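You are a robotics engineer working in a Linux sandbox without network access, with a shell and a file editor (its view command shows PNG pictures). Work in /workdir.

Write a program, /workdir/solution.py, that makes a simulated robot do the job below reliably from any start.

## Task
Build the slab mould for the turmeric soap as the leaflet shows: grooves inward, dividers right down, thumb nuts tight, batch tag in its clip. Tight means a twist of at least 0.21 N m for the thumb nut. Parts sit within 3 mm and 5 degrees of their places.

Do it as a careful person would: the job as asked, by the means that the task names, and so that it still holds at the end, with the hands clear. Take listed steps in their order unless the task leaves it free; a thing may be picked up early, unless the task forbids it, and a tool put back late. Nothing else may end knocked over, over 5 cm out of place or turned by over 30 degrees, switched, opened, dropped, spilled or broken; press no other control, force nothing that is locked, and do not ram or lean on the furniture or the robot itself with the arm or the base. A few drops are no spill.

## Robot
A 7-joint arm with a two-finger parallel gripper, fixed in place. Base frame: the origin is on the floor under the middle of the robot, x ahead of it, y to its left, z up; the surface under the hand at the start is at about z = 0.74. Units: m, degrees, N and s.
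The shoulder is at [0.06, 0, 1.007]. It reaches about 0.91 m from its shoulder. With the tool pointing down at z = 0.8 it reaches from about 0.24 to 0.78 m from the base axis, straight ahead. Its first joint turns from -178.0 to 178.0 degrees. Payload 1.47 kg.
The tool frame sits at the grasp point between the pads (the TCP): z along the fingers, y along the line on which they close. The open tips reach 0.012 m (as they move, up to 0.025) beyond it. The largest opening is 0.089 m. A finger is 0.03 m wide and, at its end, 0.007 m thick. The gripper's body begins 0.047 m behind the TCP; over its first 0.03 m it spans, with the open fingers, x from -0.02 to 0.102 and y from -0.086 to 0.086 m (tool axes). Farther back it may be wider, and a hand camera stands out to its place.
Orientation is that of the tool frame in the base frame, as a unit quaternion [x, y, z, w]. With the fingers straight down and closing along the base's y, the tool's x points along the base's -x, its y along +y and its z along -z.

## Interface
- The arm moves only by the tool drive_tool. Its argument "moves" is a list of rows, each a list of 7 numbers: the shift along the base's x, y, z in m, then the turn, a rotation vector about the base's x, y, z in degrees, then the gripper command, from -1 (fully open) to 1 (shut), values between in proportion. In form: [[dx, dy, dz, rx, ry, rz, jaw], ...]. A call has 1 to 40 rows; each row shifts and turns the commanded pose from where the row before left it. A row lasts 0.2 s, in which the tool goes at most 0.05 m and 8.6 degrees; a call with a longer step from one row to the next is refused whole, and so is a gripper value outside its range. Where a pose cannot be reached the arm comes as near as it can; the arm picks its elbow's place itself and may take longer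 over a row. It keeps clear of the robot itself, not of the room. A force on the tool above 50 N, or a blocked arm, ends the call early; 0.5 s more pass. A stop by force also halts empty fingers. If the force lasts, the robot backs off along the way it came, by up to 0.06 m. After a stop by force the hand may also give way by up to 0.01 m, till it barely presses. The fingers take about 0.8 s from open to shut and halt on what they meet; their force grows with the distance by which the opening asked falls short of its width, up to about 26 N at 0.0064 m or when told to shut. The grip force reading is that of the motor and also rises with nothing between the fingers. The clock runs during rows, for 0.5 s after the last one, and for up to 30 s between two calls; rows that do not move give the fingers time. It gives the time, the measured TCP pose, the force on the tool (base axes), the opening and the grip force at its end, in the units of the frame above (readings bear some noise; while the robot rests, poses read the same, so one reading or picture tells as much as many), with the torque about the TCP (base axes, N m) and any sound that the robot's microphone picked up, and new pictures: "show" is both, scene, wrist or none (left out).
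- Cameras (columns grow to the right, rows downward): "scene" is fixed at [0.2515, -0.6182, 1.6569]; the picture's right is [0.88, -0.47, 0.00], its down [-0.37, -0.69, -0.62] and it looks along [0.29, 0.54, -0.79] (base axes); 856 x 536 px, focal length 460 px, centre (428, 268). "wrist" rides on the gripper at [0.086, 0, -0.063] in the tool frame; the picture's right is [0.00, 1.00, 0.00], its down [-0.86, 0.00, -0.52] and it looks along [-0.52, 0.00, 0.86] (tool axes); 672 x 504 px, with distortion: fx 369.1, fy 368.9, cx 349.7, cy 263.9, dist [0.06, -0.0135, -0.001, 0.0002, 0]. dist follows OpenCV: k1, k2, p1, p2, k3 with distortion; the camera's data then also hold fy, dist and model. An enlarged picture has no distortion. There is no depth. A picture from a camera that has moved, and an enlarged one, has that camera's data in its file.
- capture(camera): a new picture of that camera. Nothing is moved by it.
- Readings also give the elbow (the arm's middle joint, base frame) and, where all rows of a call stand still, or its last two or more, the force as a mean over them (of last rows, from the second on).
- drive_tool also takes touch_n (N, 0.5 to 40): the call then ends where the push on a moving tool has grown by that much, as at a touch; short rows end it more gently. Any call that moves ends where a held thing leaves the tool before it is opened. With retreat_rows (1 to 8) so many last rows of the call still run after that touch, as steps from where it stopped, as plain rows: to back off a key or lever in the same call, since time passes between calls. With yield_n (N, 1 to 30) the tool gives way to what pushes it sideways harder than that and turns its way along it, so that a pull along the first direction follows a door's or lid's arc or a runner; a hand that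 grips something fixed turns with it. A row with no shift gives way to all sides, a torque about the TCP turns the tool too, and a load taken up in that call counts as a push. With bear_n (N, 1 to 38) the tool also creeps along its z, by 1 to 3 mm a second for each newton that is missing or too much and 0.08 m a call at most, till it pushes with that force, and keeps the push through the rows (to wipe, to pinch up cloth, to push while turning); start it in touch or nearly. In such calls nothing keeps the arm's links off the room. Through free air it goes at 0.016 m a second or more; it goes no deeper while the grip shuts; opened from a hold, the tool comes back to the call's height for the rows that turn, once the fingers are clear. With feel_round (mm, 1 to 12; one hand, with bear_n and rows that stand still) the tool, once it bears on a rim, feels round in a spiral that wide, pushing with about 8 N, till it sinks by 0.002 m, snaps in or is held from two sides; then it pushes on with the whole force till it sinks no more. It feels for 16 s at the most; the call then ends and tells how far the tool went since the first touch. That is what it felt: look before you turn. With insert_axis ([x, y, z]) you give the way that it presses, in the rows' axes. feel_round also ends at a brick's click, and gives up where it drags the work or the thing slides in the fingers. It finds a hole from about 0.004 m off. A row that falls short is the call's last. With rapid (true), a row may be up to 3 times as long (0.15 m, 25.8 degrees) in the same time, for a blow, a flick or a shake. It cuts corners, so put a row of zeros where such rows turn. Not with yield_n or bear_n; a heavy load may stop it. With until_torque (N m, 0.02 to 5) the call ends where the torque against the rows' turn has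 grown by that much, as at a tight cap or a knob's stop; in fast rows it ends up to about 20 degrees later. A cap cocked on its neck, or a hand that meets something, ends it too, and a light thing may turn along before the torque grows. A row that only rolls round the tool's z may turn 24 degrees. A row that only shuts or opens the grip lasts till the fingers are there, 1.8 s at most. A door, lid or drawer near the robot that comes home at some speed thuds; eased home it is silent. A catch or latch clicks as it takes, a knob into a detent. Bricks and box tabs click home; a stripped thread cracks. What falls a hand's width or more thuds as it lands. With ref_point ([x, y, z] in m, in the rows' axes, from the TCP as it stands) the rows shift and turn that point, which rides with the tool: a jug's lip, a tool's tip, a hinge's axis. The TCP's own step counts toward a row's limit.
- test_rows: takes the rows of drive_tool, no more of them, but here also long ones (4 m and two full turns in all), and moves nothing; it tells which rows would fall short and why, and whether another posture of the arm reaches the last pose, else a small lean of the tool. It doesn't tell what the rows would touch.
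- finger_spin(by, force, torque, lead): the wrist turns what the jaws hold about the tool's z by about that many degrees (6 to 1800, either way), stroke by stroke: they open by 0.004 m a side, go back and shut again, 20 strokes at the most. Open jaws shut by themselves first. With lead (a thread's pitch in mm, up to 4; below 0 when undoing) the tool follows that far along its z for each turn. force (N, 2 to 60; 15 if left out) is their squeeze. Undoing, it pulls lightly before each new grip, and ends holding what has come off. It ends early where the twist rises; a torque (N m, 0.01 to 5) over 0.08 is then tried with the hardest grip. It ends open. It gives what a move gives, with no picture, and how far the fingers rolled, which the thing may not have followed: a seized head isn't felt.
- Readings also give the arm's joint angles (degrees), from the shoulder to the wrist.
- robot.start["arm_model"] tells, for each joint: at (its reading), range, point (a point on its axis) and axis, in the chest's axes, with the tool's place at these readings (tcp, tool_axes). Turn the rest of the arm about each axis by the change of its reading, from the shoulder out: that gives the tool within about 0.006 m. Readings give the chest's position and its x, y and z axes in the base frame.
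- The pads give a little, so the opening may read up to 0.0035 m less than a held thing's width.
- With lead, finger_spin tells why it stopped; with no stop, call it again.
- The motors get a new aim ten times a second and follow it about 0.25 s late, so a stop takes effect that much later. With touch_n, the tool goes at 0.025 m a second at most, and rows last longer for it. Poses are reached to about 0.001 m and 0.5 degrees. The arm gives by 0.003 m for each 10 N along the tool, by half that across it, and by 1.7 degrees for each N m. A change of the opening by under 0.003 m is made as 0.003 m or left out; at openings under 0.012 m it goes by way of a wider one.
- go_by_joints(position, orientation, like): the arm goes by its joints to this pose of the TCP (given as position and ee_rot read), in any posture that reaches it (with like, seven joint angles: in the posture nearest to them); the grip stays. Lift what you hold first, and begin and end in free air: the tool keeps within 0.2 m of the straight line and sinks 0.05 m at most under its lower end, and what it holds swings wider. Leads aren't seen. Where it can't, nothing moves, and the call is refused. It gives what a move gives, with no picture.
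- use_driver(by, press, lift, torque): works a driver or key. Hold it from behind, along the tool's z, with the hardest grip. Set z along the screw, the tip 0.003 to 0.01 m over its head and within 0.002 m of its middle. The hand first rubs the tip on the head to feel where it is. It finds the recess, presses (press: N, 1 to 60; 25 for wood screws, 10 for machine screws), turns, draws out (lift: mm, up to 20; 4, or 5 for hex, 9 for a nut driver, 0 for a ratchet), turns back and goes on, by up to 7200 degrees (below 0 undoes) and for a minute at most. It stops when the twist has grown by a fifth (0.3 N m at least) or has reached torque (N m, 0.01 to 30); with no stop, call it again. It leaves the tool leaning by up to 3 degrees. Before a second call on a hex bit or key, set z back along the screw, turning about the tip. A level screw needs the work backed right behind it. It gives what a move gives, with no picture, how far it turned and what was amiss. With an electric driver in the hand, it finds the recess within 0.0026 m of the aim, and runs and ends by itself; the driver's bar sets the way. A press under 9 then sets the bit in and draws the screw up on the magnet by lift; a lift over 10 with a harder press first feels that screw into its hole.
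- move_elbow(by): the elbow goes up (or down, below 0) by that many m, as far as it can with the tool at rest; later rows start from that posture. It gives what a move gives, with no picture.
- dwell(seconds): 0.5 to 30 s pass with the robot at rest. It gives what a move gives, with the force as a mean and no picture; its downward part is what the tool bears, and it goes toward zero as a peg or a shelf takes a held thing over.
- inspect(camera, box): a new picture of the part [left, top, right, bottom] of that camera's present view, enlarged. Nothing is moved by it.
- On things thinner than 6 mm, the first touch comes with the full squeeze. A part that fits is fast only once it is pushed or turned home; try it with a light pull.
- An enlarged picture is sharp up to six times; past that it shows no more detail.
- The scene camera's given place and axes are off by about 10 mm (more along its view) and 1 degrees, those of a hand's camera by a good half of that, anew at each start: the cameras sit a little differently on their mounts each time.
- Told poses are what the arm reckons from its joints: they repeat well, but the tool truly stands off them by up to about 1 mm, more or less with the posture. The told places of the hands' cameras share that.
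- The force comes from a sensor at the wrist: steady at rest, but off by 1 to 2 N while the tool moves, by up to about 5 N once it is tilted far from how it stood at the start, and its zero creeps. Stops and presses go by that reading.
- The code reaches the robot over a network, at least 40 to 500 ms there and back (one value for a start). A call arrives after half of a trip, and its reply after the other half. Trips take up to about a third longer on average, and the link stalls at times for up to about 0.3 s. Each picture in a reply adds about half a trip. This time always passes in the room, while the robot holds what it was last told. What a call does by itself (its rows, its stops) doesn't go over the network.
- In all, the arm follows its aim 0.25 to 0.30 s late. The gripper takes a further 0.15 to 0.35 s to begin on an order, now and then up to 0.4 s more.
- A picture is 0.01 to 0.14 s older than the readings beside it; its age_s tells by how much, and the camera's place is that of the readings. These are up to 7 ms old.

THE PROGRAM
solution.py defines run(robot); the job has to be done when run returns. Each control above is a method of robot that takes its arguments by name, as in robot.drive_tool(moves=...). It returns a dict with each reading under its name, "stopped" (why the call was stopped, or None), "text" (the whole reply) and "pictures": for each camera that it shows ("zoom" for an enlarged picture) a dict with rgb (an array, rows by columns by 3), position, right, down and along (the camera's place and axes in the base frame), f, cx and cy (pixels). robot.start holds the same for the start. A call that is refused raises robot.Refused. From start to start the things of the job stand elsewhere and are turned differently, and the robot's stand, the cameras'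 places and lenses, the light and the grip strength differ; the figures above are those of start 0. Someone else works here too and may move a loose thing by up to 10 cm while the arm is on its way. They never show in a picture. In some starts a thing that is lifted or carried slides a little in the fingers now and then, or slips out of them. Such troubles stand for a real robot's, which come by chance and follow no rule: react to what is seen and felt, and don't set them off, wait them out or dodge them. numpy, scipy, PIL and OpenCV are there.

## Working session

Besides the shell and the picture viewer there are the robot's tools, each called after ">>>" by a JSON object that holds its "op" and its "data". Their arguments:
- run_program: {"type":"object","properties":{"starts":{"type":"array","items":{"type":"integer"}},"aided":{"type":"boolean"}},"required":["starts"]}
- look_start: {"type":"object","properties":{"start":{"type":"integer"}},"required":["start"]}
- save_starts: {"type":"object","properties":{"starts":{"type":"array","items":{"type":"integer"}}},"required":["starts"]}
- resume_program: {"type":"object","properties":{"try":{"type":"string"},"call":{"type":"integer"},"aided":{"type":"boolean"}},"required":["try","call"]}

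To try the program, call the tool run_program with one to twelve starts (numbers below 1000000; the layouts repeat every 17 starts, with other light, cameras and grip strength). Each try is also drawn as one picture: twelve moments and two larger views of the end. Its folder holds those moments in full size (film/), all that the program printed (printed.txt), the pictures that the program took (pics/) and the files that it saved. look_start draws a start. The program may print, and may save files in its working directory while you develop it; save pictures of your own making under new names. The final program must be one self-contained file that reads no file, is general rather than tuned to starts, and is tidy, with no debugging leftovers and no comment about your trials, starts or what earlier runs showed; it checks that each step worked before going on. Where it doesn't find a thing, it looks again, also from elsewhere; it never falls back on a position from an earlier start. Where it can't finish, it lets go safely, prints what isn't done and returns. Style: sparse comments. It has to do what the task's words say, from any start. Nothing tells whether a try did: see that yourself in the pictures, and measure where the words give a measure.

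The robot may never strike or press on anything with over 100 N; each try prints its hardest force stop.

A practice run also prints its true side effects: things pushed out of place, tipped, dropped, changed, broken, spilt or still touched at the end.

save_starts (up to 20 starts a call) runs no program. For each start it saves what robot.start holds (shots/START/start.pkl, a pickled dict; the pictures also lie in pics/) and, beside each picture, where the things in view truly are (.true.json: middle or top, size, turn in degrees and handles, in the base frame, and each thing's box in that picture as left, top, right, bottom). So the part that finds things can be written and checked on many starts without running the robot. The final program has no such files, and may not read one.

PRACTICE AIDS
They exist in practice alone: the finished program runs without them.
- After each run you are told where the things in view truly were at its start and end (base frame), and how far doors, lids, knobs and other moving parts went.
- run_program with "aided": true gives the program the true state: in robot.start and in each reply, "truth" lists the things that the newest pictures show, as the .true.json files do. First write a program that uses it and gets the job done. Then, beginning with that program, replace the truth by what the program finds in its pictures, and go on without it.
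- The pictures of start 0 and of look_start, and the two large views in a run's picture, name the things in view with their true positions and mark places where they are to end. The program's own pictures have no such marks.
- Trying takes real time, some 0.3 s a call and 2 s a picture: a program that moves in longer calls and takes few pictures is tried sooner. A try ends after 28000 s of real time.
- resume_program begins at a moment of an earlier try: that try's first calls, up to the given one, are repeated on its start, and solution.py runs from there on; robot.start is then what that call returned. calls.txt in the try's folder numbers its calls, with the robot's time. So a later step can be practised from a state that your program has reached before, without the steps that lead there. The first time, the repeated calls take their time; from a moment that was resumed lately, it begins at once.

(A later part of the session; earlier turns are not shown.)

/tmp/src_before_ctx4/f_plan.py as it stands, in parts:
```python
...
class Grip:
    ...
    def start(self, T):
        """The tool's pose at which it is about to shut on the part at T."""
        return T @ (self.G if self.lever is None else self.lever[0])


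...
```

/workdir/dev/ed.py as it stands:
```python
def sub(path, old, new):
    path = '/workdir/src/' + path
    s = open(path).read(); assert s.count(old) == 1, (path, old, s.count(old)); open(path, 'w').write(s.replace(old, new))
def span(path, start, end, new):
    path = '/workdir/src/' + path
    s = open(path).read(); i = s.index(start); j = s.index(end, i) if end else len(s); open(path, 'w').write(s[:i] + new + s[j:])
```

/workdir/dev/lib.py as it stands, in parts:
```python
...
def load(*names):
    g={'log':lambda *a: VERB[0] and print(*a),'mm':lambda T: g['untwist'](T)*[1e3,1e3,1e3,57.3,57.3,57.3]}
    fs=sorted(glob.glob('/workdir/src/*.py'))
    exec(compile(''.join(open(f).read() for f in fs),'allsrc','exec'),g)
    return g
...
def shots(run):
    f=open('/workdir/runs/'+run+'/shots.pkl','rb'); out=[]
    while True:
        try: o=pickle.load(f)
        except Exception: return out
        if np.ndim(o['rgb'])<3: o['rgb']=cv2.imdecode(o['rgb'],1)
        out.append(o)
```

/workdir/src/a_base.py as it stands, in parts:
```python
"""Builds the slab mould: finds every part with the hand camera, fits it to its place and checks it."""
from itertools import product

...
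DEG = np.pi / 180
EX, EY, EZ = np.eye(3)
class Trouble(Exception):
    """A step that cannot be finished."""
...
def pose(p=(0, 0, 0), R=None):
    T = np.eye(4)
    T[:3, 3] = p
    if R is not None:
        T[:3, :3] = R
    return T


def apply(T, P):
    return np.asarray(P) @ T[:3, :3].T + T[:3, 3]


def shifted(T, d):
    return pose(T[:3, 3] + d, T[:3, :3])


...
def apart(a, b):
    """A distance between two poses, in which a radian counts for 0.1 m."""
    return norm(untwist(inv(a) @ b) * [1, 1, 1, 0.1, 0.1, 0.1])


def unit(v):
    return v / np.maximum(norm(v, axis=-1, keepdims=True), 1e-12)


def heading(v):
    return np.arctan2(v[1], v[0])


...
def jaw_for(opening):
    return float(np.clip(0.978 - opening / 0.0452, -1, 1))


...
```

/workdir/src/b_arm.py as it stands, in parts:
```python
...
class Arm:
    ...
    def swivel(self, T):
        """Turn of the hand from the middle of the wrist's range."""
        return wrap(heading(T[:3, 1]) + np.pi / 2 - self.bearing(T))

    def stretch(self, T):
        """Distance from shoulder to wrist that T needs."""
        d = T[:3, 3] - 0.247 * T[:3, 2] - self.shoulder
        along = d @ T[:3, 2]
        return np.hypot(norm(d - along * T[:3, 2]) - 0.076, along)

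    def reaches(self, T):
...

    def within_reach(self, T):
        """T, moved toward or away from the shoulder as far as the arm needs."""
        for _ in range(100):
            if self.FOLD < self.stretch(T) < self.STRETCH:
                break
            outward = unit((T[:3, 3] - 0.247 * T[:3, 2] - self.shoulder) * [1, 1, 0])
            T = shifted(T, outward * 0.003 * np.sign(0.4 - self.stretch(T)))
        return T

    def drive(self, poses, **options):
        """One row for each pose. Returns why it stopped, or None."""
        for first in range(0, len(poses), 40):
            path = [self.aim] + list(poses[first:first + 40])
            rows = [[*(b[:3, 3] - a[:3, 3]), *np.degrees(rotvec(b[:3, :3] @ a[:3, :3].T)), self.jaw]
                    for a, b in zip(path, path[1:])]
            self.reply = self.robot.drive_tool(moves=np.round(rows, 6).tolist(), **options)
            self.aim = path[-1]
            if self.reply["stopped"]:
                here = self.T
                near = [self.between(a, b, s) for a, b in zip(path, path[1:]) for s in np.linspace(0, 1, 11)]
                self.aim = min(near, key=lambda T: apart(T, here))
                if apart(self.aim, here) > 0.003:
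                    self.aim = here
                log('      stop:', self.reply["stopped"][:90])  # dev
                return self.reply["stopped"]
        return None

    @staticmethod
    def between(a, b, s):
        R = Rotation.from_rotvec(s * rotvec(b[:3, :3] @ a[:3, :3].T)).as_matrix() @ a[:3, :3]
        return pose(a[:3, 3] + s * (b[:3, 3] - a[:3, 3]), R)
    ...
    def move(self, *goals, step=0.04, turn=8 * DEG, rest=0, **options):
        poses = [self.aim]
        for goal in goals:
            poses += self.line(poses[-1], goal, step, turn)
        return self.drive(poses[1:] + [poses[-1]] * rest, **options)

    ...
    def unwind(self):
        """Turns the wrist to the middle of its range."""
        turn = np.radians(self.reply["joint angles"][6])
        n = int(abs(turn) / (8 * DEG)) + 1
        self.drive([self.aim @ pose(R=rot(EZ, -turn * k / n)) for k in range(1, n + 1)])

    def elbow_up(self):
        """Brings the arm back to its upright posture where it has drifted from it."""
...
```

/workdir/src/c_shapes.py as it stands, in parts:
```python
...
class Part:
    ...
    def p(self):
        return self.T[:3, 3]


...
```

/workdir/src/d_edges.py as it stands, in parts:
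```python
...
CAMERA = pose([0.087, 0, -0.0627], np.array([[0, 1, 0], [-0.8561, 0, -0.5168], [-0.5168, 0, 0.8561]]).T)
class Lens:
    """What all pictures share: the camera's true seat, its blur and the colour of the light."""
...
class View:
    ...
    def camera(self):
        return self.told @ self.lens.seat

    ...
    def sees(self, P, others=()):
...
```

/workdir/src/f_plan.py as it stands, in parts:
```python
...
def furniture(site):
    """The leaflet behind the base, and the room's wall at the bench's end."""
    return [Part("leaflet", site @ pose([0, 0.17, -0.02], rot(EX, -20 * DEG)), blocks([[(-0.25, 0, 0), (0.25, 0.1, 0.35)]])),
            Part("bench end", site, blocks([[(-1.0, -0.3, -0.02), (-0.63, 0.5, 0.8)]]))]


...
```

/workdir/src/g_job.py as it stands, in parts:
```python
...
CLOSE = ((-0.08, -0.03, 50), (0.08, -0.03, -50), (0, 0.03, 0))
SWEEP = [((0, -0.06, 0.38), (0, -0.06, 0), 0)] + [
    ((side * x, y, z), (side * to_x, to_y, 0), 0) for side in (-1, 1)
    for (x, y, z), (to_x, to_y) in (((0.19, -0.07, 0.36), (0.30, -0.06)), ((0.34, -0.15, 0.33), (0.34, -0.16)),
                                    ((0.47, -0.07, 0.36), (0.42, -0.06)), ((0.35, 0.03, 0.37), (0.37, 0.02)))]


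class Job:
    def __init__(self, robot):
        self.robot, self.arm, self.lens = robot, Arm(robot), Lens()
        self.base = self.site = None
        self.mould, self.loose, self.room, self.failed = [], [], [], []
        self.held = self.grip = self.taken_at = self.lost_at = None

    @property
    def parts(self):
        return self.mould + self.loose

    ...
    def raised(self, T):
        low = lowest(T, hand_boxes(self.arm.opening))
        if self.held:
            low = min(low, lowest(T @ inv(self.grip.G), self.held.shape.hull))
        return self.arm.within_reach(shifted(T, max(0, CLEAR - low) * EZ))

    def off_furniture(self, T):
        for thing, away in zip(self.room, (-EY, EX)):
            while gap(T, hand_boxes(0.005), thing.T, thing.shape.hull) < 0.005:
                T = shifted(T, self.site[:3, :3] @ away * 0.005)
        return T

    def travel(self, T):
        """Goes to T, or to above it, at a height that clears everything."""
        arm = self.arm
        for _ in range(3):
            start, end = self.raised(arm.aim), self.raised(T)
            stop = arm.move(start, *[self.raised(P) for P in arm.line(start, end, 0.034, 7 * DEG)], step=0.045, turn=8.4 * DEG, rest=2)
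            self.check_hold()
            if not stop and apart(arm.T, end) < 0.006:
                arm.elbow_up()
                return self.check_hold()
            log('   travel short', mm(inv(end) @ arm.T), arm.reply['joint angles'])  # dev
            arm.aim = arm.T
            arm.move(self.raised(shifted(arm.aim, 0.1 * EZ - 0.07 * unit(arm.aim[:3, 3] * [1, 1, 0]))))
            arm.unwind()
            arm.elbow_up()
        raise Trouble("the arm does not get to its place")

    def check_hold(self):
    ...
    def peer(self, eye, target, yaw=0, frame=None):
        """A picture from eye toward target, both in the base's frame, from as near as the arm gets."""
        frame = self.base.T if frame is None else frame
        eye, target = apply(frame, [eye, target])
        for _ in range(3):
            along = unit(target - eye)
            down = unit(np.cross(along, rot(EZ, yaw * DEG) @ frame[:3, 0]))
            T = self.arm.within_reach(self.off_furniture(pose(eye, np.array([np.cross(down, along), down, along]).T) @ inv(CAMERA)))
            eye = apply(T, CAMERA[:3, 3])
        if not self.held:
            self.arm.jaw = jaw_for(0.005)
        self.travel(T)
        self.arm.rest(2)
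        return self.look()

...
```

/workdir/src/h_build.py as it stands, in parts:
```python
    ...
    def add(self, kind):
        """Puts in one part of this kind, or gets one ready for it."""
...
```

```bash
cd /workdir/dev && cat > t29.py <<'EOF'
"""coverage of the SWEEP views"""
from lib import *
import lib,os
def sites():
    if os.path.exists('/workdir/dev/sites.pkl'): return pickle.load(open('/workdir/dev/sites.pkl','rb'))
    out={}
    for d in sorted(glob.glob('../runs/03[34]*/shots.pkl')):
        f=open(d,'rb')
        for _ in range(14): s=pickle.load(f)
        out[int(d.split('start')[1].split('/')[0])]=s['parts'][0][1]
    pickle.dump(out,open('/workdir/dev/sites.pkl','wb')); return out
class R: start=pickle.load(open('/workdir/shots/0/start.pkl','rb'))
S0=pickle.load(open('../runs/034_start183/shots.pkl','rb')); S0['rgb']=cv2.imdecode(S0['rgb'],1)
def views_for(site,sweep):
    job=Job(R); job.site=site; job.room=furniture(site); job.base=Part('base',site); Ts=[]
    job.travel=lambda T: Ts.append(job.raised(T)); job.arm.rest=lambda n:0; job.look=lambda:0; job.arm.reply=dict(job.arm.reply,gripper_width=.005)
    for s in sweep: job.peer(*s,frame=site)
    V=[]
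    for T in Ts:
        C=T@CAMERA; V.append(View(dict(S0,position=C[:3,3],right=C[:3,0],down=C[:3,1],along=C[:3,2]),T,.005,Lens()))
    return V,job
xs=np.arange(-.62,.63,.02); ys=np.arange(.16,-.25,-.02)
def cover(site,sweep):
    V,job=views_for(site,sweep); P=apply(site,np.array([[x,y,-.012] for y in ys for x in xs]))
    return sum(v.sees(P)*1 for v in V).reshape(len(ys),-1),V,job
if __name__=='__main__':
    SS=sites()
    for k in SS: print(k,k%17,SS[k][:2,3],'%.0f'%(heading(SS[k][:3,0])/DEG))
    print(S0['rgb'].shape,S0['f'],S0['cx'],S0['cy'])
    C=np.array([cover(SS[k],SWEEP)[0] for k in SS])
    for y,r,q in zip(ys,C.min(0),cover(SS[183],SWEEP)[0]): print('%5.2f'%y,''.join(map(str,r)),' ',''.join(map(str,q)))
EOF
python t29.py
```

```text
170 0 [0.55 0.  ] -88
171 1 [0.51 0.1 ] -90
172 2 [ 0.55 -0.  ] -87
173 3 [0.61 0.1 ] -88
174 4 [ 0.58 -0.  ] -93
175 5 [0.48 0.01] -93
176 6 [0.51 0.16] -88
177 7 [0.4  0.35] -47
178 8 [0.62 0.01] -92
179 9 [ 0.57 -0.05] -89
180 10 [0.46 0.11] -93
181 11 [0.58 0.11] -89
182 12 [0.55 0.06] -87
183 13 [0.49 0.16] -87
184 14 [0.58 0.15] -89
185 15 [0.52 0.16] -93
186 16 [0.54 0.05] -89
187 0 [0.55 0.  ] -89
189 2 [ 0.55 -0.  ] -87
194 7 [0.4  0.35] -47
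(506, 672, 3) 379.0 348.9 263.7
 0.16 333333333333334444444444444321112234444444444444333333333333333   333333333333334444444444444431112244444444444444333333333333333
 0.14 333333333333334444444444444322113344444444444444333333333333333   333333333333334444444444444432113344444444444444333333333333333
 0.12 333333333333334444444444444322113344444444444444333333333333333   333333333333334444444444444432113344444444444444333333333333333
 0.10 333333333333334444444444444322113344444444444444333333333333333   333333333333334444444444444432113344444444444444333333333333333
 0.08 333333333333334444444444444322113344444444444444333333333333333   333333333333334444444444444432113344444444444444333333333333333
 0.06 444444444444445555555555555432113555555555555555444444444444444   444444444444445555555555555542113555555555555555444444444444444
 0.04 444444444444445555555555555432112555555555555555444444444444444   444444444444445555555555555542112555555555555555444444444444444
 0.02 444444444444445555555555555432112555555555555555444444444444444   444444444444445555555555555542112555555555555555444444444444444
 0.00 444444444444445555555555555432112555555555555555444444444444444   444444444444445555555555555542112555555555555555444444444444444
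-0.02 444444444444445555555555555432112555555555555555444444444444444   444444444444445555555555555542112555555555555555444444444444444
-0.04 444444444443334555555555555432112555555555555555333344444444444   444444444443334555555555555542112555555555555555333344444444444
-0.06 444444444433334555555555555432112555555555555555333334444444444   444444444433334555555555555542112555555555555555333334444444444
-0.08 444444444433334455555555555432112555555555555554333334444444444   444444444433334455555555555542112555555555555554333334444444444
-0.10 444444444433334455555555555432112555555555555554333334444444444   444444444433334455555555555542112555555555555554333334444444444
-0.12 444444443332233354455555555441011455555555554453232233344444444   444444443332233354455555555551011455555555554453232233344444444
-0.14 444444442232233343455555555441011455555555554343232232244444444   444444442232233343455555555551011455555555554343232232244444444
-0.16 444444442232223343455555555441011455555555554343222232244444444   444444442232223343455555555541011455555555554343222232244444444
-0.18 444444442232223343455555554441011455555555554343222232244444444   444444442232223343455555555541011455555555554343222232244444444
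-0.20 444444332232213343454555554431011445555555454343212232243444444   444444342232213343454555555531011445555555454343212232243444444
-0.22 444333222231002233333444443221011333444444333332100132222333444   444333222231002233333444444321011333444444333332100132222333444
-0.24 333333222231002233333444443221011333444444333332100132222333333   333333222231002233333444444321011333444444333332100132222333333
```

```bash
cd /workdir && grep -n "travel short" runs/03[234]*/log.txt | cut -c1-200; tail -32 runs/034_start183/trace.txt | cut -c1-220; cat /tmp/a.txt /tmp/b.txt
```

```text
runs/032_start129/log.txt:792:   travel short [ -5.3  -5.6  -0.9   1.6  -3.7 -20.8] [-58.2, -43.5, 4.9, 164.9, 22.9, 45.7, -31.9]
runs/032_start129/log.txt:793:   travel short [ 32.1   3.1 117.8   0.    0.1  -0.2] [-37.3, -8.7, -6.2, 160.3, 43.8, 10.3, -27.9]
runs/032_start129/log.txt:836:   travel short [ -5.8  -5.5  -0.2   1.7  -3.2 -20.9] [-58.0, -43.9, 4.8, 165.4, 23.2, 45.2, -32.2]
runs/032_start129/log.txt:837:   travel short [ 32.    3.6 117.4   0.1  -0.3  -0. ] [-38.8, -8.7, -5.2, 160.1, 42.2, 11.2, -26.6]
runs/034_start183/log.txt:342:   travel short [ 42.  -11.9  21.9  -0.6  -0.9   5.6] [79.4, -115.1, -7.9, 164.7, -29.6, 116.6, 13.5]
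runs/034_start183/log.txt:343:   travel short [  7.8  -9.6 -19.5   0.   -0.3  -2.2] [-19.0, -102.1, -10.9, 161.3, 3.4, 104.0, -76.8]
runs/034_start183/log.txt:344:   travel short [  1.7  -7.4 -20.3   0.4  -1.9  10.7] [6.0, -105.6, -12.6, 160.6, -7.8, 105.1, -43.0]
@505 878s travel<peer [  89.4  -13.4 1126.9] tilt [18.7  6.9] yaw -44.5 F [-0.4  0.6 -0.6] M [ -6. -10.  -3.] w 6.4  
@506 880s unwind<travel<peer [  89.9  -14.  1127. ] tilt [18.6  7. ] yaw -91.5 F [-0.2  0.6  0.1] M [-7. -5. -2.] w 6.4  
Traceback (most recent call last):
  File "solution.py", line 1939, in build
    self.add(kind)
    ~~~~~~~~^^^^^^
  File "solution.py", line 1912, in add
    self.examine(kind, part.T)
    ~~~~~~~~~~~~^^^^^^^^^^^^^^
  File "solution.py", line 1378, in examine
    raise Surprise(f"the {kind} is not where it was thought to be")
<run_path>.Surprise: the thumb nut is not where it was thought to be

During handling of the above exception, another exception occurred:

Traceback (most recent call last):
  File "harness", line 83, in run
  File "solution.py", line 1945, in build
    self.survey(kind)
    ~~~~~~~~~~~^^^^^^
  File "solution.py", line 1361, in survey
    views += self.study(doubts[0], 0.25)
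             ~~~~~~~~~~^^^^^^^^^^^^^^^^^
  File "solution.py", line 1370, in study
    return [self.peer(spot + [x, y, height], spot - 0.02 * EY, yaw, self.site) for x, y, yaw in CLOSE]
            ~~~~~~~~~^^^^^^^^^^^^^^^^^^^^^^^^^^^^^^^^^^^^^^^^^^^^^^^^^^^^^^^^^
  File "solution.py", line 1267, in peer
    self.travel(T)
    ~~~~~~~~~~~^^^
  File "solution.py", line 1222, in travel
    raise Trouble("the arm does not get to its place")
<run_path>.Trouble: the arm does not get to its place
033_start170 44
033_start171 56
033_start172 68
034_start182 36
034_start180 64
034_start181 60
```

```bash
cd /workdir/dev && cat > t30.py <<'EOF'
from lib import *
class R: start=pickle.load(open('/workdir/shots/0/start.pkl','rb'))
arm=Arm(R); print(np.degrees(arm.limits).T, arm.shoulder)
rows=[]
for d in sorted(glob.glob('../runs/03[234]*/shots.pkl')):
    f=open(d,'rb')
    while True:
        try: s=pickle.load(f)
        except Exception: break
        T=s['T']; w=T[:3,3]-.247*T[:3,2]-arm.shoulder; p=T[:3,3]-arm.shoulder
        rows.append((w[:2]@unit(p[:2]),norm(w[:2]),w[2],norm(p[:2]),arm.stretch(T),s['j'][1],s['j'][3],s['j'][5],s['name'],d.split('/')[2]))
pickle.dump(rows,open('/tmp/rows.pkl','wb'))
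for key in (0,4):
    seen=set()
    for r in sorted(rows,key=lambda r:r[key]):
        if r[-2:] in seen: continue
        seen.add(r[-2:]); print(np.array(r[:8]),r[8:])
        if len(seen)>14: break
    print()
EOF
python t30.py; grep -n -B3 "travel short" ../runs/032_start129/trace.txt | cut -c1-200 | head -12
```

```text
[[-175. -116. -175.   -3. -175.  -95. -175.]
 [ 175.  118.  175.  181.  175.  178.  175.]] [ 0.06 -0.    1.01]
[  0.16   0.16   0.22   0.3    0.2  -66.8  167.1   45.6 ] ('survey', '034_start180')
[  0.19   0.19   0.25   0.32   0.24 -59.9  160.1   49.  ] ('survey', '033_start175')
[  0.19   0.2    0.2    0.3    0.22 -62.1  164.9   49.5 ] ('survey', '034_start185')
[  0.2    0.2    0.22   0.34   0.22 -56.1  164.1   37.4 ] ('survey', '034_start183')
[  0.2    0.21   0.2    0.3    0.22 -61.4  164.3   49.5 ] ('survey', '032_start134')
[  0.21   0.22   0.22   0.36   0.23 -51.   161.6   35.6 ] ('survey', '033_start176')
[  0.21   0.21   0.22   0.36   0.23 -50.9  162.5   32.4 ] ('survey', '033_start171')
[  0.23   0.23   0.16   0.29   0.21 -49.1  166.9   45.8 ] ('study', '033_start179')
[  0.23   0.23   0.15   0.32   0.2  -43.8  168.    34.6 ] ('study', '032_start155')
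[  0.24   0.24   0.17   0.35   0.22 -43.5  164.8   32.5 ] ('overview', '033_start175')
[  0.24   0.25   0.12   0.27   0.21 -39.1  165.    54.8 ] ('study', '034_start186')
[  0.24   0.28   0.09   0.31   0.22 -29.3  161.9   54.3 ] ('locate', '034_start185')
[  0.24   0.28  -0.03   0.31   0.2   -2.3  161.1   36.9 ] ('pick', '034_start185')
[  0.25   0.25   0.17   0.35   0.23 -41.3  162.8   34.9 ] ('overview', '034_start180')
[  0.25   0.25   0.17   0.37   0.23 -39.5  162.7   27.6 ] ('begin', '033_start175')

[  0.23   0.23   0.15   0.32   0.2  -43.8  168.    34.6 ] ('study', '032_start155')
[  0.24   0.28  -0.03   0.31   0.2   -2.3  161.1   36.9 ] ('pick', '034_start185')
[  0.16   0.16   0.22   0.3    0.2  -66.8  167.1   45.6 ] ('survey', '034_start180')
[  0.23   0.23   0.16   0.29   0.21 -49.1  166.9   45.8 ] ('study', '033_start179')
[  0.24   0.25   0.12   0.27   0.21 -39.1  165.    54.8 ] ('study', '034_start186')
[  0.26   0.26   0.12   0.35   0.21 -30.9  165.3   26.3 ] ('study', '033_start177')
[  0.28   0.28  -0.01   0.36   0.21   3.7  156.5    5.6 ] ('pick', '033_start177')
[  0.19   0.2    0.2    0.3    0.22 -62.1  164.9   49.5 ] ('survey', '034_start185')
[  0.24   0.28   0.09   0.31   0.22 -29.3  161.9   54.3 ] ('locate', '034_start185')
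[  0.24   0.24   0.17   0.35   0.22 -43.5  164.4   33.5 ] ('overview', '033_start175')
[  0.2    0.21   0.2    0.3    0.22 -61.6  164.4   49.4 ] ('survey', '032_start134')
[  0.2    0.2    0.22   0.34   0.22 -56.1  164.1   37.4 ] ('survey', '034_start183')
[  0.25   0.25   0.17   0.35   0.23 -41.3  162.8   34.9 ] ('overview', '034_start180')
[  0.28   0.28   0.12   0.35   0.23 -28.4  162.8   28.1 ] ('locate', '033_start177')
[  0.28   0.28   0.12   0.36   0.23 -27.8  162.5   26.4 ] ('study', '033_start172')

1827-@1345 2870s rest<peer<study [ 272.1 -192.1  924.3] tilt [20.7  6.3] yaw -40.2 F [-0.7 -0.3  0.5] M [ 5. -7.  1.] w 6.1  
1828-   [308 study 2870s]
1829-@1347 2875s travel<my_travel [ 270.8 -222.1  924.7] tilt [18.8 -4.3] yaw -125.3 F [-0.7 -0.2  0.8] M [ 1. -6.  0.] w 6.1  
1830:   travel short [ -5.3  -5.6  -0.9   1.6  -3.7 -20.8] [-58.2, -43.5, 4.9, 164.9, 22.9, 45.7, -31.9]
1831-@1348 2876s travel<my_travel [ 270.8 -222.1  924.8] tilt [18.8 -4.3] yaw -125.3 F [-0.9 -0.4  0.4] M [  3. -11.   1.] w 6.1  
1832-@1349 2878s unwind<travel<my_travel [ 270.5 -221.9  924.4] tilt [19.1 -4.4] yaw -156.6 F [-1.2 -0.2  0.7] M [  2. -12.   1.] w 6.1  
1833-@1350 2880s travel<my_travel [ 323.  -274.4  824.1] tilt [20.1 -8.1] yaw -145.7 F [-0.5 -0.9  0.3] M [  4. -10.   2.] w 6.1  
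1834:   travel short [ 32.1   3.1 117.8   0.    0.1  -0.2] [-37.3, -8.7, -6.2, 160.3, 43.8, 10.3, -27.9]
--
1947-@1449 3157s rest<peer<study [ 272.  -192.   924.1] tilt [20.7  6.3] yaw -40.2 F [-1.3 -0.1  0.6] M [ -3. -17.  -4.] w 6.1  
1948-   [336 study 3157s]
1949-@1451 3162s travel<my_travel [ 270.8 -221.8  923.9] tilt [19.1 -4.6] yaw -125.2 F [-1.3 -0.2  0.5] M [  2. -15.   2.] w 6.1  
```

```bash
cd /workdir; sed -n 1829,1842p runs/032_start129/trace.txt | cut -c1-170; grep -E "^ *(134[6-9]|135[0-2])\b" runs/032_start129/calls.txt | cut -c1-420
```

```text
@1347 2875s travel<my_travel [ 270.8 -222.1  924.7] tilt [18.8 -4.3] yaw -125.3 F [-0.7 -0.2  0.8] M [ 1. -6.  0.] w 6.1  
   travel short [ -5.3  -5.6  -0.9   1.6  -3.7 -20.8] [-58.2, -43.5, 4.9, 164.9, 22.9, 45.7, -31.9]
@1348 2876s travel<my_travel [ 270.8 -222.1  924.8] tilt [18.8 -4.3] yaw -125.3 F [-0.9 -0.4  0.4] M [  3. -11.   1.] w 6.1  
@1349 2878s unwind<travel<my_travel [ 270.5 -221.9  924.4] tilt [19.1 -4.4] yaw -156.6 F [-1.2 -0.2  0.7] M [  2. -12.   1.] w 6.1  
@1350 2880s travel<my_travel [ 323.  -274.4  824.1] tilt [20.1 -8.1] yaw -145.7 F [-0.5 -0.9  0.3] M [  4. -10.   2.] w 6.1  
   travel short [ 32.1   3.1 117.8   0.    0.1  -0.2] [-37.3, -8.7, -6.2, 160.3, 43.8, 10.3, -27.9]
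@1351 2882s travel<my_travel [ 270.7 -231.2  923.2] tilt [20.2 -8.3] yaw -145.7 F [-0.8 -0.6  0.1] M [  5. -11.   5.] w 6.1  
@1352 2884s unwind<travel<my_travel [ 271.  -231.5  924. ] tilt [20.2 -8.1] yaw -173.4 F [-1.  -0.8  0.2] M [  5. -12.   3.] w 6.1  
   refused
@1353 2887s travel<my_travel [ 268.8 -229.7  923.7] tilt [19.9 -8. ] yaw -146.1 F [-0.9 -0.4  0.5] M [ 4. -8.  2.] w 6.1  
   refused
@1354 2889s rest<peer<study [ 268.8 -229.7  923.8] tilt [19.9 -8. ] yaw -146.1 F [-0.9 -0.3  0.6] M [ 1. -8.  1.] w 6.1  
   [309 study 2889s]
@1356 2892s travel<my_travel [ 291.7 -212.   920.8] tilt [19.6 -0.7] yaw -92.8 F [-0.8 -0.3  0.4] M [ 1. -8.  1.] w 6.1  
1346 2870.7 s inspect
1347 2874.7 s drive_tool
1348 2875.8 s drive_tool
1349 2877.6 s drive_tool
1350 2880.0 s drive_tool
1351 2882.4 s drive_tool
1352 2884.1 s drive_tool
```

```bash
cd /workdir/dev && cp -r ../src src_034 && cat > e5.py <<'EOF'
from ed import *
span('b_arm.py','    def within_reach(self, T):','    def drive(','''    def within_reach(self, T, margin=0.0):
        """T, moved toward or away from the shoulder as far as the arm needs; margin keeps the elbow less folded."""
        outward = unit((T[:3, 3] - self.shoulder) * [1, 1, 0])
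        for _ in range(150):
            folded = self.stretch(T) < self.FOLD + margin or self.wrist(T) @ outward < 0.15
            if not folded and self.stretch(T) < self.STRETCH:
                break
            T = shifted(T, outward * (0.003 if folded else -0.003))
        return T

''')
sub('b_arm.py','''    def stretch(self, T):
        """Distance from shoulder to wrist that T needs."""
        d = T[:3, 3] - 0.247 * T[:3, 2] - self.shoulder
        along = d @ T[:3, 2]
        return np.hypot(norm(d - along * T[:3, 2]) - 0.076, along)
''','''    def wrist(self, T):
        return T[:3, 3] - 0.247 * T[:3, 2] - self.shoulder

    def stretch(self, T):
        """Distance from shoulder to wrist that T needs."""
        along = self.wrist(T) @ T[:3, 2]
        return np.hypot(norm(self.wrist(T) - along * T[:3, 2]) - 0.076, along)
''')
sub('b_arm.py','''                return self.reply["stopped"]
        return None
''','''                return self.reply["stopped"]
            if apart(self.aim, self.T) > 0.02 and "bear_n" not in options:
                self.aim = self.T
                return "fell short"
        return None
''')
sub('g_job.py','''            arm.move(self.raised(shifted(arm.aim, 0.1 * EZ - 0.07 * unit(arm.aim[:3, 3] * [1, 1, 0]))))
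            arm.unwind()
            arm.elbow_up()
        raise Trouble("the arm does not get to its place")
''','''            ease = np.sign(0.42 - arm.stretch(arm.aim)) * unit(arm.aim[:3, 3] * [1, 1, 0])
            arm.move(self.raised(shifted(arm.aim, 0.1 * EZ + 0.07 * ease)))
            arm.unwind()
            arm.elbow_up()
        raise (Trouble if self.held else Surprise)("the arm does not get to its place")
''')
sub('g_job.py','''            T = self.arm.within_reach(self.off_furniture(pose(eye, np.array([np.cross(down, along), down, along]).T) @ inv(CAMERA)))
            eye = apply(T, CAMERA[:3, 3])
        if not self.held:
            self.arm.jaw = jaw_for(0.005)
        self.travel(T)
''','''            T = pose(eye, np.array([np.cross(down, along), down, along]).T) @ inv(CAMERA)
            T = self.arm.within_reach(self.off_furniture(T), 0.04)
            eye = apply(T, CAMERA[:3, 3])
        self.arm.jaw = jaw_for(0.005)
        with suppress(Surprise):
            self.travel(T)
''')
sub('a_base.py','from itertools import product','from contextlib import suppress\nfrom itertools import product')
EOF
python e5.py; cat > b.py <<'EOF'
from t29 import *
SS=sites()
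def show(sw):
    sweep=[((0, -0.06, 0.38), (0, -0.06, 0), 0)]+[((s*x,y,z),(s*tx,ty,0),s*yaw) for s in(-1,1) for (x,y,z),(tx,ty),yaw in sw]
    C=np.array([cover(SS[k],sweep)[0] for k in SS])
    for y,r,q in zip(ys,C.min(0),cover(SS[183],sweep)[0]):
        if y<-.05 or y>.15: print('%5.2f'%y,''.join(map(str,r)),' ',''.join(map(str,q)))
    for k in (180,177,178,179):
        _,V,job=cover(SS[k],sweep); print(k,[(np.round(apply(inv(SS[k]),v.camera[:3,3])*100).astype(int).tolist(),int(job.arm.swivel(v.tool)/DEG)) for v in V])
old=[((0.19, -0.07, 0.36), (0.30, -0.06),0), ((0.34, -0.15, 0.33), (0.34, -0.16),0),((0.47, -0.07, 0.36), (0.42, -0.06),0), ((0.35, 0.03, 0.37), (0.37, 0.02),0)]
show([((0.17,-0.17,0.35),(0.21,-0.19),0)]+old)
EOF
python b.py; cat /tmp/a.txt /tmp/b.txt
```

```text
 0.16 333333333333334444444444444421112233333344444444333333333333333   333333333333334444444444444431112233344444444444333333333333333
-0.06 444555555544445666666666666554334776666666666666444445554444443   444555555544445666666666666764334776666666666666444445555444444
-0.08 444555555544445566666666666654334776666666666665444445555444443   444555555544445566666666666764334776666666666665444445555444444
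-0.10 444555555544445566666666666654334776666666666665444445555444443   444555555544445566666666666764334776666666666665444445555444444
-0.12 444555554443344465566666666663233676666666665564343344455444443   444555554443344465566666667773233676666666665564343344455544444
-0.14 444555553343344454566666666663233676666666665444343343355444443   445555553343344454566666667773233676666666665454343343355544444
-0.16 444555553343334454566666666663233676666666665444333343355444443   445555553343334454566666667763233676666666665454333343355544444
-0.18 444555553343334454566666666663233676666666665444333343355444443   445555553343334454566666677763233676666666665454333343355554444
-0.20 444555443343324454565666666653233666666666565444323343354544444   445555453343324454565666677753233666666666665444323343354554444
-0.22 445444333342113344444555555443233554555555444433211243333433444   445444333342113344444555566543233554555555444433212343333443444
-0.24 334444333342113344444555555443233554555555444433211243333433333   334444333342113344444555566543233554555555444433211243333444333
180 [([0, -6, 38], -23), ([-17, -17, 35], -60), ([-19, -7, 36], -50), ([-34, -15, 33], -67), ([-47, -7, 36], -64), ([-35, 3, 37], -52), ([21, -3, 35], 15), ([21, 0, 36], 19), ([35, -14, 33], 46), ([47, -7, 36], 49), ([35, 3, 37], 30)]
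177 [([0, -6, 38], -3), ([-17, -17, 35], -36), ([-19, -7, 36], -31), ([-34, -15, 33], -50), ([-47, -7, 36], -51), ([-35, 3, 37], -38), ([17, -16, 35], 30), ([19, -7, 36], 27), ([34, -15, 33], 47), ([47, -7, 36], 49), ([35, 3, 37], 35)]
178 [([0, -6, 38], -3), ([-17, -17, 35], -31), ([-19, -7, 36], -28), ([-34, -15, 33], -45), ([-47, -7, 36], -47), ([-35, 3, 37], -35), ([17, -17, 35], 25), ([19, -7, 36], 22), ([34, -15, 33], 41), ([47, -7, 36], 44), ([35, 3, 37], 31)]
179 [([0, -6, 38], 8), ([-18, -16, 35], -22), ([-19, -7, 36], -20), ([-34, -15, 33], -41), ([-47, -7, 36], -44), ([-35, 3, 37], -30), ([17, -17, 35], 40), ([19, -7, 36], 34), ([34, -15, 33], 51), ([47, -7, 36], 52), ([35, 3, 37], 40)]
033_start170 44
033_start171 56
033_start172 68
034_start182 36
034_start180 64
034_start181 60
034_start183 52
```

```bash
cd /workdir/dev; ps aux | grep t28 | head -3; python - <<'EOF'
s=open('b.py').read()
i=s.index('show([((0.17')
s=s[:i]+'''
show([((0.19, -0.07, 0.36), (0.30, -0.06),0),((0.2,-0.17,0.35),(0.2,-0.19),0), ((0.36, -0.17, 0.33), (0.36, -0.19),-35),((0.47, -0.07, 0.36), (0.44, -0.08),0), ((0.35, 0.03, 0.37), (0.37, 0.02),0)])
'''
open('b.py','w').write(s)
EOF
python b.py
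```

```text
agent     3078  0.0  0.0   4320  2640 ?        S    05:46   0:00 grep t28
 0.16 333333333333334444444444433321111123333344444444333333333333333   333333333333334444444444443321111123344444444444333333333333333
-0.06 333445555544445666666666655544334556666666666666444445544433333   333445555544445666666666675544334567666666666666444445544443333
-0.08 344445555544445566666666656544334557666666666665444445544444333   344445555544445566666666676544334667666666666665444445544444333
-0.10 444445555544445566666666666644334567766666666665444445544444433   444445555544445566666666777644335667766666666665444445554444443
-0.12 444445555544444465566666666653233567766666665564344445554444444   444445555544444465566666777653244567766666665564344445554444444
-0.14 444445543433444454566666666663234567766666665444344334344444444   444445543433444454566666777663344567766666665454344334344444444
-0.16 444445543433434454566666666664234567766666665444334334344444444   444445543433434454566666777665344567766666665454334334344444444
-0.18 444445543433434454566666666664344567766666665444334334344444444   444445543433434454566667777675444567766666665454334334344444444
-0.20 444445543433434454565666666654344557766666565444334334344444444   444445543433434454565667777665444557766666665444334334345444444
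-0.22 444334433432234444444555555444233445655555444434332234333333444   444334433432234444444556666445344445655555444434333334334333444
-0.24 333333333432223443444555555443233345655555444334222234333233333   333333333432223443444566666443244445655555444334222234333233333
180 [([0, -6, 38], -23), ([-19, -7, 36], -50), ([-20, -17, 35], -61), ([-36, -17, 33], -33), ([-47, -7, 36], -64), ([-35, 3, 37], -52), ([21, 0, 36], 19), ([25, -6, 35], 18), ([42, -12, 33], 12), ([47, -7, 36], 49), ([35, 3, 37], 30)]
177 [([0, -6, 38], -3), ([-19, -7, 36], -31), ([-20, -17, 35], -38), ([-36, -17, 33], -16), ([-47, -7, 36], -51), ([-35, 3, 37], -38), ([19, -7, 36], 27), ([20, -17, 35], 33), ([36, -17, 33], 13), ([47, -7, 36], 49), ([35, 3, 37], 35)]
178 [([0, -6, 38], -3), ([-19, -7, 36], -28), ([-20, -17, 35], -33), ([-36, -17, 33], -11), ([-47, -7, 36], -47), ([-35, 3, 37], -35), ([19, -7, 36], 22), ([20, -17, 35], 27), ([36, -17, 33], 7), ([47, -7, 36], 44), ([35, 3, 37], 31)]
179 [([0, -6, 38], 8), ([-19, -7, 36], -20), ([-20, -17, 35], -25), ([-36, -17, 33], -7), ([-47, -7, 36], -45), ([-35, 3, 37], -30), ([19, -7, 36], 34), ([20, -17, 35], 41), ([36, -17, 33], 18), ([47, -7, 36], 52), ([35, 3, 37], 40)]
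```

```bash
cd /workdir/dev && cat > e5.py <<'EOF'
from ed import *
span('g_job.py','SWEEP = [','\n\nclass Job','''SWEEP = [((0, -0.06, 0.38), (0, -0.06, 0), 0)] + [
    ((side * x, y, z), (side * to_x, to_y, 0), side * yaw) for side in (-1, 1) for x, y, z, to_x, to_y, yaw in
    ((0.19, -0.07, 0.36, 0.30, -0.06, 0), (0.20, -0.17, 0.35, 0.20, -0.19, 0), (0.36, -0.17, 0.33, 0.36, -0.19, -35),
     (0.47, -0.07, 0.36, 0.44, -0.08, 0), (0.35, 0.03, 0.37, 0.37, 0.02, 0))]
''')
EOF
python e5.py; sleep 560; cat /tmp/a.txt /tmp/b.txt
```

```text
033_start170 44
033_start171 56
033_start172 68
033_start173 80
033_start174 76
033_start175 68
033_start176 60
033_start177 56
033_start178 84
033_start179 64

real	14m17.323s
user	14m16.069s
sys	0m0.507s
034_start182 36
034_start180 64
034_start181 60
034_start183 52
034_start184 68
034_start185 64
034_start186 84
034_start187 52
034_start189 56
034_start194 80

real	13m57.189s
user	13m43.213s
sys	0m0.463s
```

```bash
cd /workdir/dev && cat > t31.py <<'EOF'
import pickle,glob,numpy as np,collections
np.set_printoptions(precision=1,suppress=True,linewidth=170)
D=sum((pickle.load(open(f,'rb')) for f in sorted(glob.glob('/tmp/hyp_*.pkl'))),[])
def case(d): return 'none ' if not d['slide'] and not d['swing'] else 'slide' if not d['swing'] else 'sw2-6' if not d['slide'] else 'sw6-12'
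def old(d,contact):
    play=3.5 if contact else .7
    def sc(h): return h[2]-(0.06+1.5*h[0][0]+.002*abs(h[0][1]) if h[0] else 0)
    H=[h for h in d['H'] if (h[0] is None and h[1]==play) or (h[0] and h[0][1]==0)]
    b=max(H,key=sc)
    if b[2]<.73: b=max([h for h in d['H'] if (h[0] is None and h[1]==3.5) or (h[0] and h[0][1] is not None)],key=sc)
    return b
def rule(c=.5,ks=.05,kz=.0015,kt=.01,kx=.004,kw=.03,cap=1.,ktc=.004,kwc=.01,pw=1):
    def f(d,contact):
        play=3.5 if contact else .7; n0=max(d['H'][0][3],1)
        def sc(h):
            s=c+(h[2]-c)*min(cap,h[3]/n0)**pw
            if h[0]: s-=ks*(h[0][1] is None or not contact)+kz*abs(h[4][2])
            if h[0] and h[0][1] is not None: s-=(kwc+ks+ktc*abs(h[4][4])) if contact else (kw+kt*abs(h[4][4]))
            return s-kx*abs(h[4][0])
        return max([h for h in d['H'] if h[1] in (play,2.)],key=sc)
    return f
def good(h): return np.abs(h[5][:,0]).max()<2.2 and np.abs(h[5][:,2]).max()<3.5
def report(f,full=True):
    R=collections.defaultdict(list)
    for d in D:
        for contact in (0,1):
            R[d['kind'],case(d),contact].append(good(f(d,contact)))
    kinds=sorted({k[0] for k in R}); cs=['none ','slide','sw2-6','sw6-12']
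    if full:
      for k in kinds: print('%-14s n=%3d'%(k,len(R[k,'none ',0])),' | '.join(' '.join('%3.0f'%(100*np.mean(R[k,c,t])) for c in cs) for t in (0,1)))
    print('%-20s'%'all',' | '.join(' '.join('%4.1f'%(100*np.mean(sum((R[k,c,t] for k in kinds),[]))) for c in cs) for t in (0,1)))
if __name__=='__main__':
    print('oracle'); report(lambda d,c:max(d['H'],key=good))
    print('old'); report(old)
    print('new'); report(rule())
EOF
python t31.py
```

```text
oracle
batch tag      n= 33 100 100  97  88 | 100 100  97  88
clamp bar      n=  5 100 100 100 100 | 100 100 100 100
cross divider  n=120 100  96  88  90 | 100  96  88  90
long divider   n= 56 100  98  84  82 | 100  98  84  82
long wall      n= 53 100 100 100  96 | 100 100 100  96
short wall     n= 51 100 100  94  92 | 100 100  94  92
all                  100.0 98.1 91.2 89.9 | 100.0 98.1 91.2 89.9
old
batch tag      n= 33 100  94  55  39 |  97  94  55  39
clamp bar      n=  5 100 100 100 100 | 100 100 100 100
cross divider  n=120  92  62  42  11 |  86  62  35  12
long divider   n= 56  96  54  52  36 |  98  55  39  36
long wall      n= 53 100  85  91  72 | 100  85  89  72
short wall     n= 51  90  78  71  57 |  94  78  71  57
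all                  95.0 70.8 58.8 37.1 | 93.1 71.1 53.5 37.4
new
batch tag      n= 33 100 100  39  52 |  97  91  67  67
clamp bar      n=  5 100 100 100 100 | 100 100 100 100
cross divider  n=120  97  93  35  22 |  88  78  40  33
long divider   n= 56  95  91  50  45 |  98  66  43  45
long wall      n= 53 100  98  89  92 | 100  94  89  91
short wall     n= 51  98  94  80  61 |  92  80  84  67
all                  97.5 94.7 55.3 48.1 | 93.7 80.8 59.4 54.7
```

```bash
cd /workdir/dev && cat > t32.py <<'EOF'
"""loads in enter, per kind"""
import re,glob,sys,collections
R=collections.defaultdict(list)
for f in sorted(sum((glob.glob('../runs/%s*/log.txt'%a) for a in sys.argv[1:]),[])):
    for n,sec in enumerate(open(f).read().split('\n#')[1:],1):
        k=' '.join(sec.split()[:2]); ev=[]
        for l in sec.split('\n'):
            w=l.split()
            if not w: continue
            if w[0]=='load': ev.append('(%s %s)'%(w[1],w[2]))
            if w[0]=='BACK': ev.append('BACK')
            if w[0]=='peck': ev.append('p')
            if w[0]=='left': ev.append('%.0f'%float(w[1]))
        R[k].append((f.split('start')[1][:3].strip('/l')+':%d'%n,ev))
for k,v in R.items():
    if 'rearr' in k or 'adopt' in k or 'nut' in k: continue
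    odd=[(a,e) for a,e in v if len(e)>3+2*('cross' in k)]
    print(k,len(v),len(odd))
    for a,e in odd: print('   ',a,' '.join(e).replace('p p','pp').replace('p p','pp')[:260])
EOF
python t32.py 033 034
```

```text
long wall 40 2
    174:3 (3.0 -0.12) (9.1 0.15) (10.5 0.31) (11.6 -0.21) BACK (2.7 -0.02) (8.6 -0.11) (9.2 0.02) (10.8 -0.31) BACK (0.2 0.02) 67 -1
    182:2 (1.7 -0.03) 73 (7.9 0.08) (8.8 0.05) (10.3 0.01) BACK (2.4 0.05) 72 (4.5 0.14) (2.0 0.06) 67 48 49 48 48 -1
short wall 41 3
    171:3 (-0.1 0.00) 48 (-0.1 0.01) 44 1
    182:3 (-0.4 0.02) 44 3 5 1
    182:4 (3.3 0.18) (0.0 -0.02) 41 -1
long divider 40 3
    182:6 (0.1 0.05) 75 (0.9 0.03) 76 (0.5 0.01) 72 (0.3 0.06) 70 BACK (-0.0 -0.02) 87 (-0.0 -0.05) 83 (0.7 0.06) 80 (1.7 0.16) BACK (6.4 0.37) (5.6 0.34) (5.8 0.35) (5.6 0.36) BACK (-0.3 0.00) 50 (-0.1 0.03) 46 25 67 28 32 23 24 22 23 22 BACK (3.7 0.28) (5.5 0.45) (6.0
    186:7 (-0.4 -0.07) 44 4 10 5 6 4 12 5 8 4
    189:7 (1.4 0.05) 45 2 4 0
cross divider 79 15
    172:7 (5.1 0.01) (0.7 -0.09) 44 p 3 9 4 5 4 4 -0
    172:8 (5.7 0.45) (5.8 0.43) (5.8 0.42) (5.6 0.44) BACK (4.4 0.34) (5.3 0.37) (5.5 0.40) (5.7 0.42) BACK (5.5 0.36) (6.0 0.39) (5.5 0.36) (5.9 0.41) BACK (0.1 -0.00) 44 p 2 2 2 2 2 5 2 3 3
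    172:10 (-0.0 -0.01) 44 p 5 5 5 5 4 4 4 4 4
    173:7 (4.3 0.36) (4.4 0.36) (4.4 0.28) (4.3 0.33) BACK (3.8 0.27) (4.5 0.26) (4.5 0.28) (4.6 0.01) BACK (0.2 -0.00) 43 pppppppppppppp BACK (0.1 0.01) 49 (0.0 0.03) 46 pppppppppppppp BACK (3.7 -0.09) (8.0 -0.21) (11.4 -0.38) (14.4 -0.21) BACK
    173:8 (2.6 -0.18) (1.0 0.04) 42 ppppppppp -0
    173:9 (0.2 0.00) 49 (2.9 0.12) (5.3 0.14) (4.9 0.18) BACK (0.1 -0.05) 43 p 3 4 3 3 3 3 3 4 3
    173:10 (5.4 -0.01) (3.3 0.09) (0.8 -0.03) 46 p 4 5 4 5 4 5 4 5 4
    175:8 (4.3 0.18) (7.7 0.25) (0.5 -0.15) (0.6 -0.14) BACK (3.4 0.27) (6.4 0.51) (5.9 0.42) (6.6 0.49) BACK (-0.1 0.00) 44 pppppppppppppp BACK (-0.2 -0.01) 44 p 1
    176:8 (-0.3 0.02) 44 pppp 1
    178:8 (-0.2 -0.01) 44 p 2 3 2 3 2 3 2 3 2
    178:10 (-0.1 -0.01) 52 (-0.0 -0.02) 42 p -2
    179:10 (4.0 0.21) (4.3 0.17) (4.0 0.15) (4.3 0.19) BACK (3.5 0.28) (3.4 0.27) (3.8 0.30) (3.5 0.29) BACK (3.1 0.09) (1.2 -0.07) 41 p -0
    180:11 (0.0 0.04) 44 ppp 1
    186:11 (-0.0 -0.03) 44 p 2 2 2 2
    189:12 (0.2 -0.01) 45 p 2 2 2 2 2 3 2 2 2
clamp bar 38 0
batch tag 26 8
    172:19 (3.8 -0.19) (1.1 -0.30) (0.8 -0.26) (4.3 -0.20) BACK (-0.3 -0.09) 8 -0
    172:20 (-0.1 -0.20) (-0.2 -0.06) 5 2 2
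    174:18 (-0.3 -0.14) (0.0 -0.15) (-0.0 -0.12) (7.0 -0.17) BACK (0.2 0.21) (0.0 0.02) 5 0
    177:20 (2.8 -0.14) (0.6 -0.27) (0.5 -0.29) (2.5 -0.11) BACK (-0.1 0.03) 8 -1
    179:17 (-0.1 0.03) 12 (-0.4 0.03) 9 -0
    184:17 (0.1 0.00) 8 4 4 4 4 4 4 4 4 5
    187:18 (0.1 -0.21) (0.7 -0.07) 5 1
    189:21 (0.7 -0.24) (1.1 -0.30) (0.5 -0.20) (7.5 -0.18) BACK (-0.1 -0.13) (0.6 -0.21) (0.1 -0.04) 1 1
```

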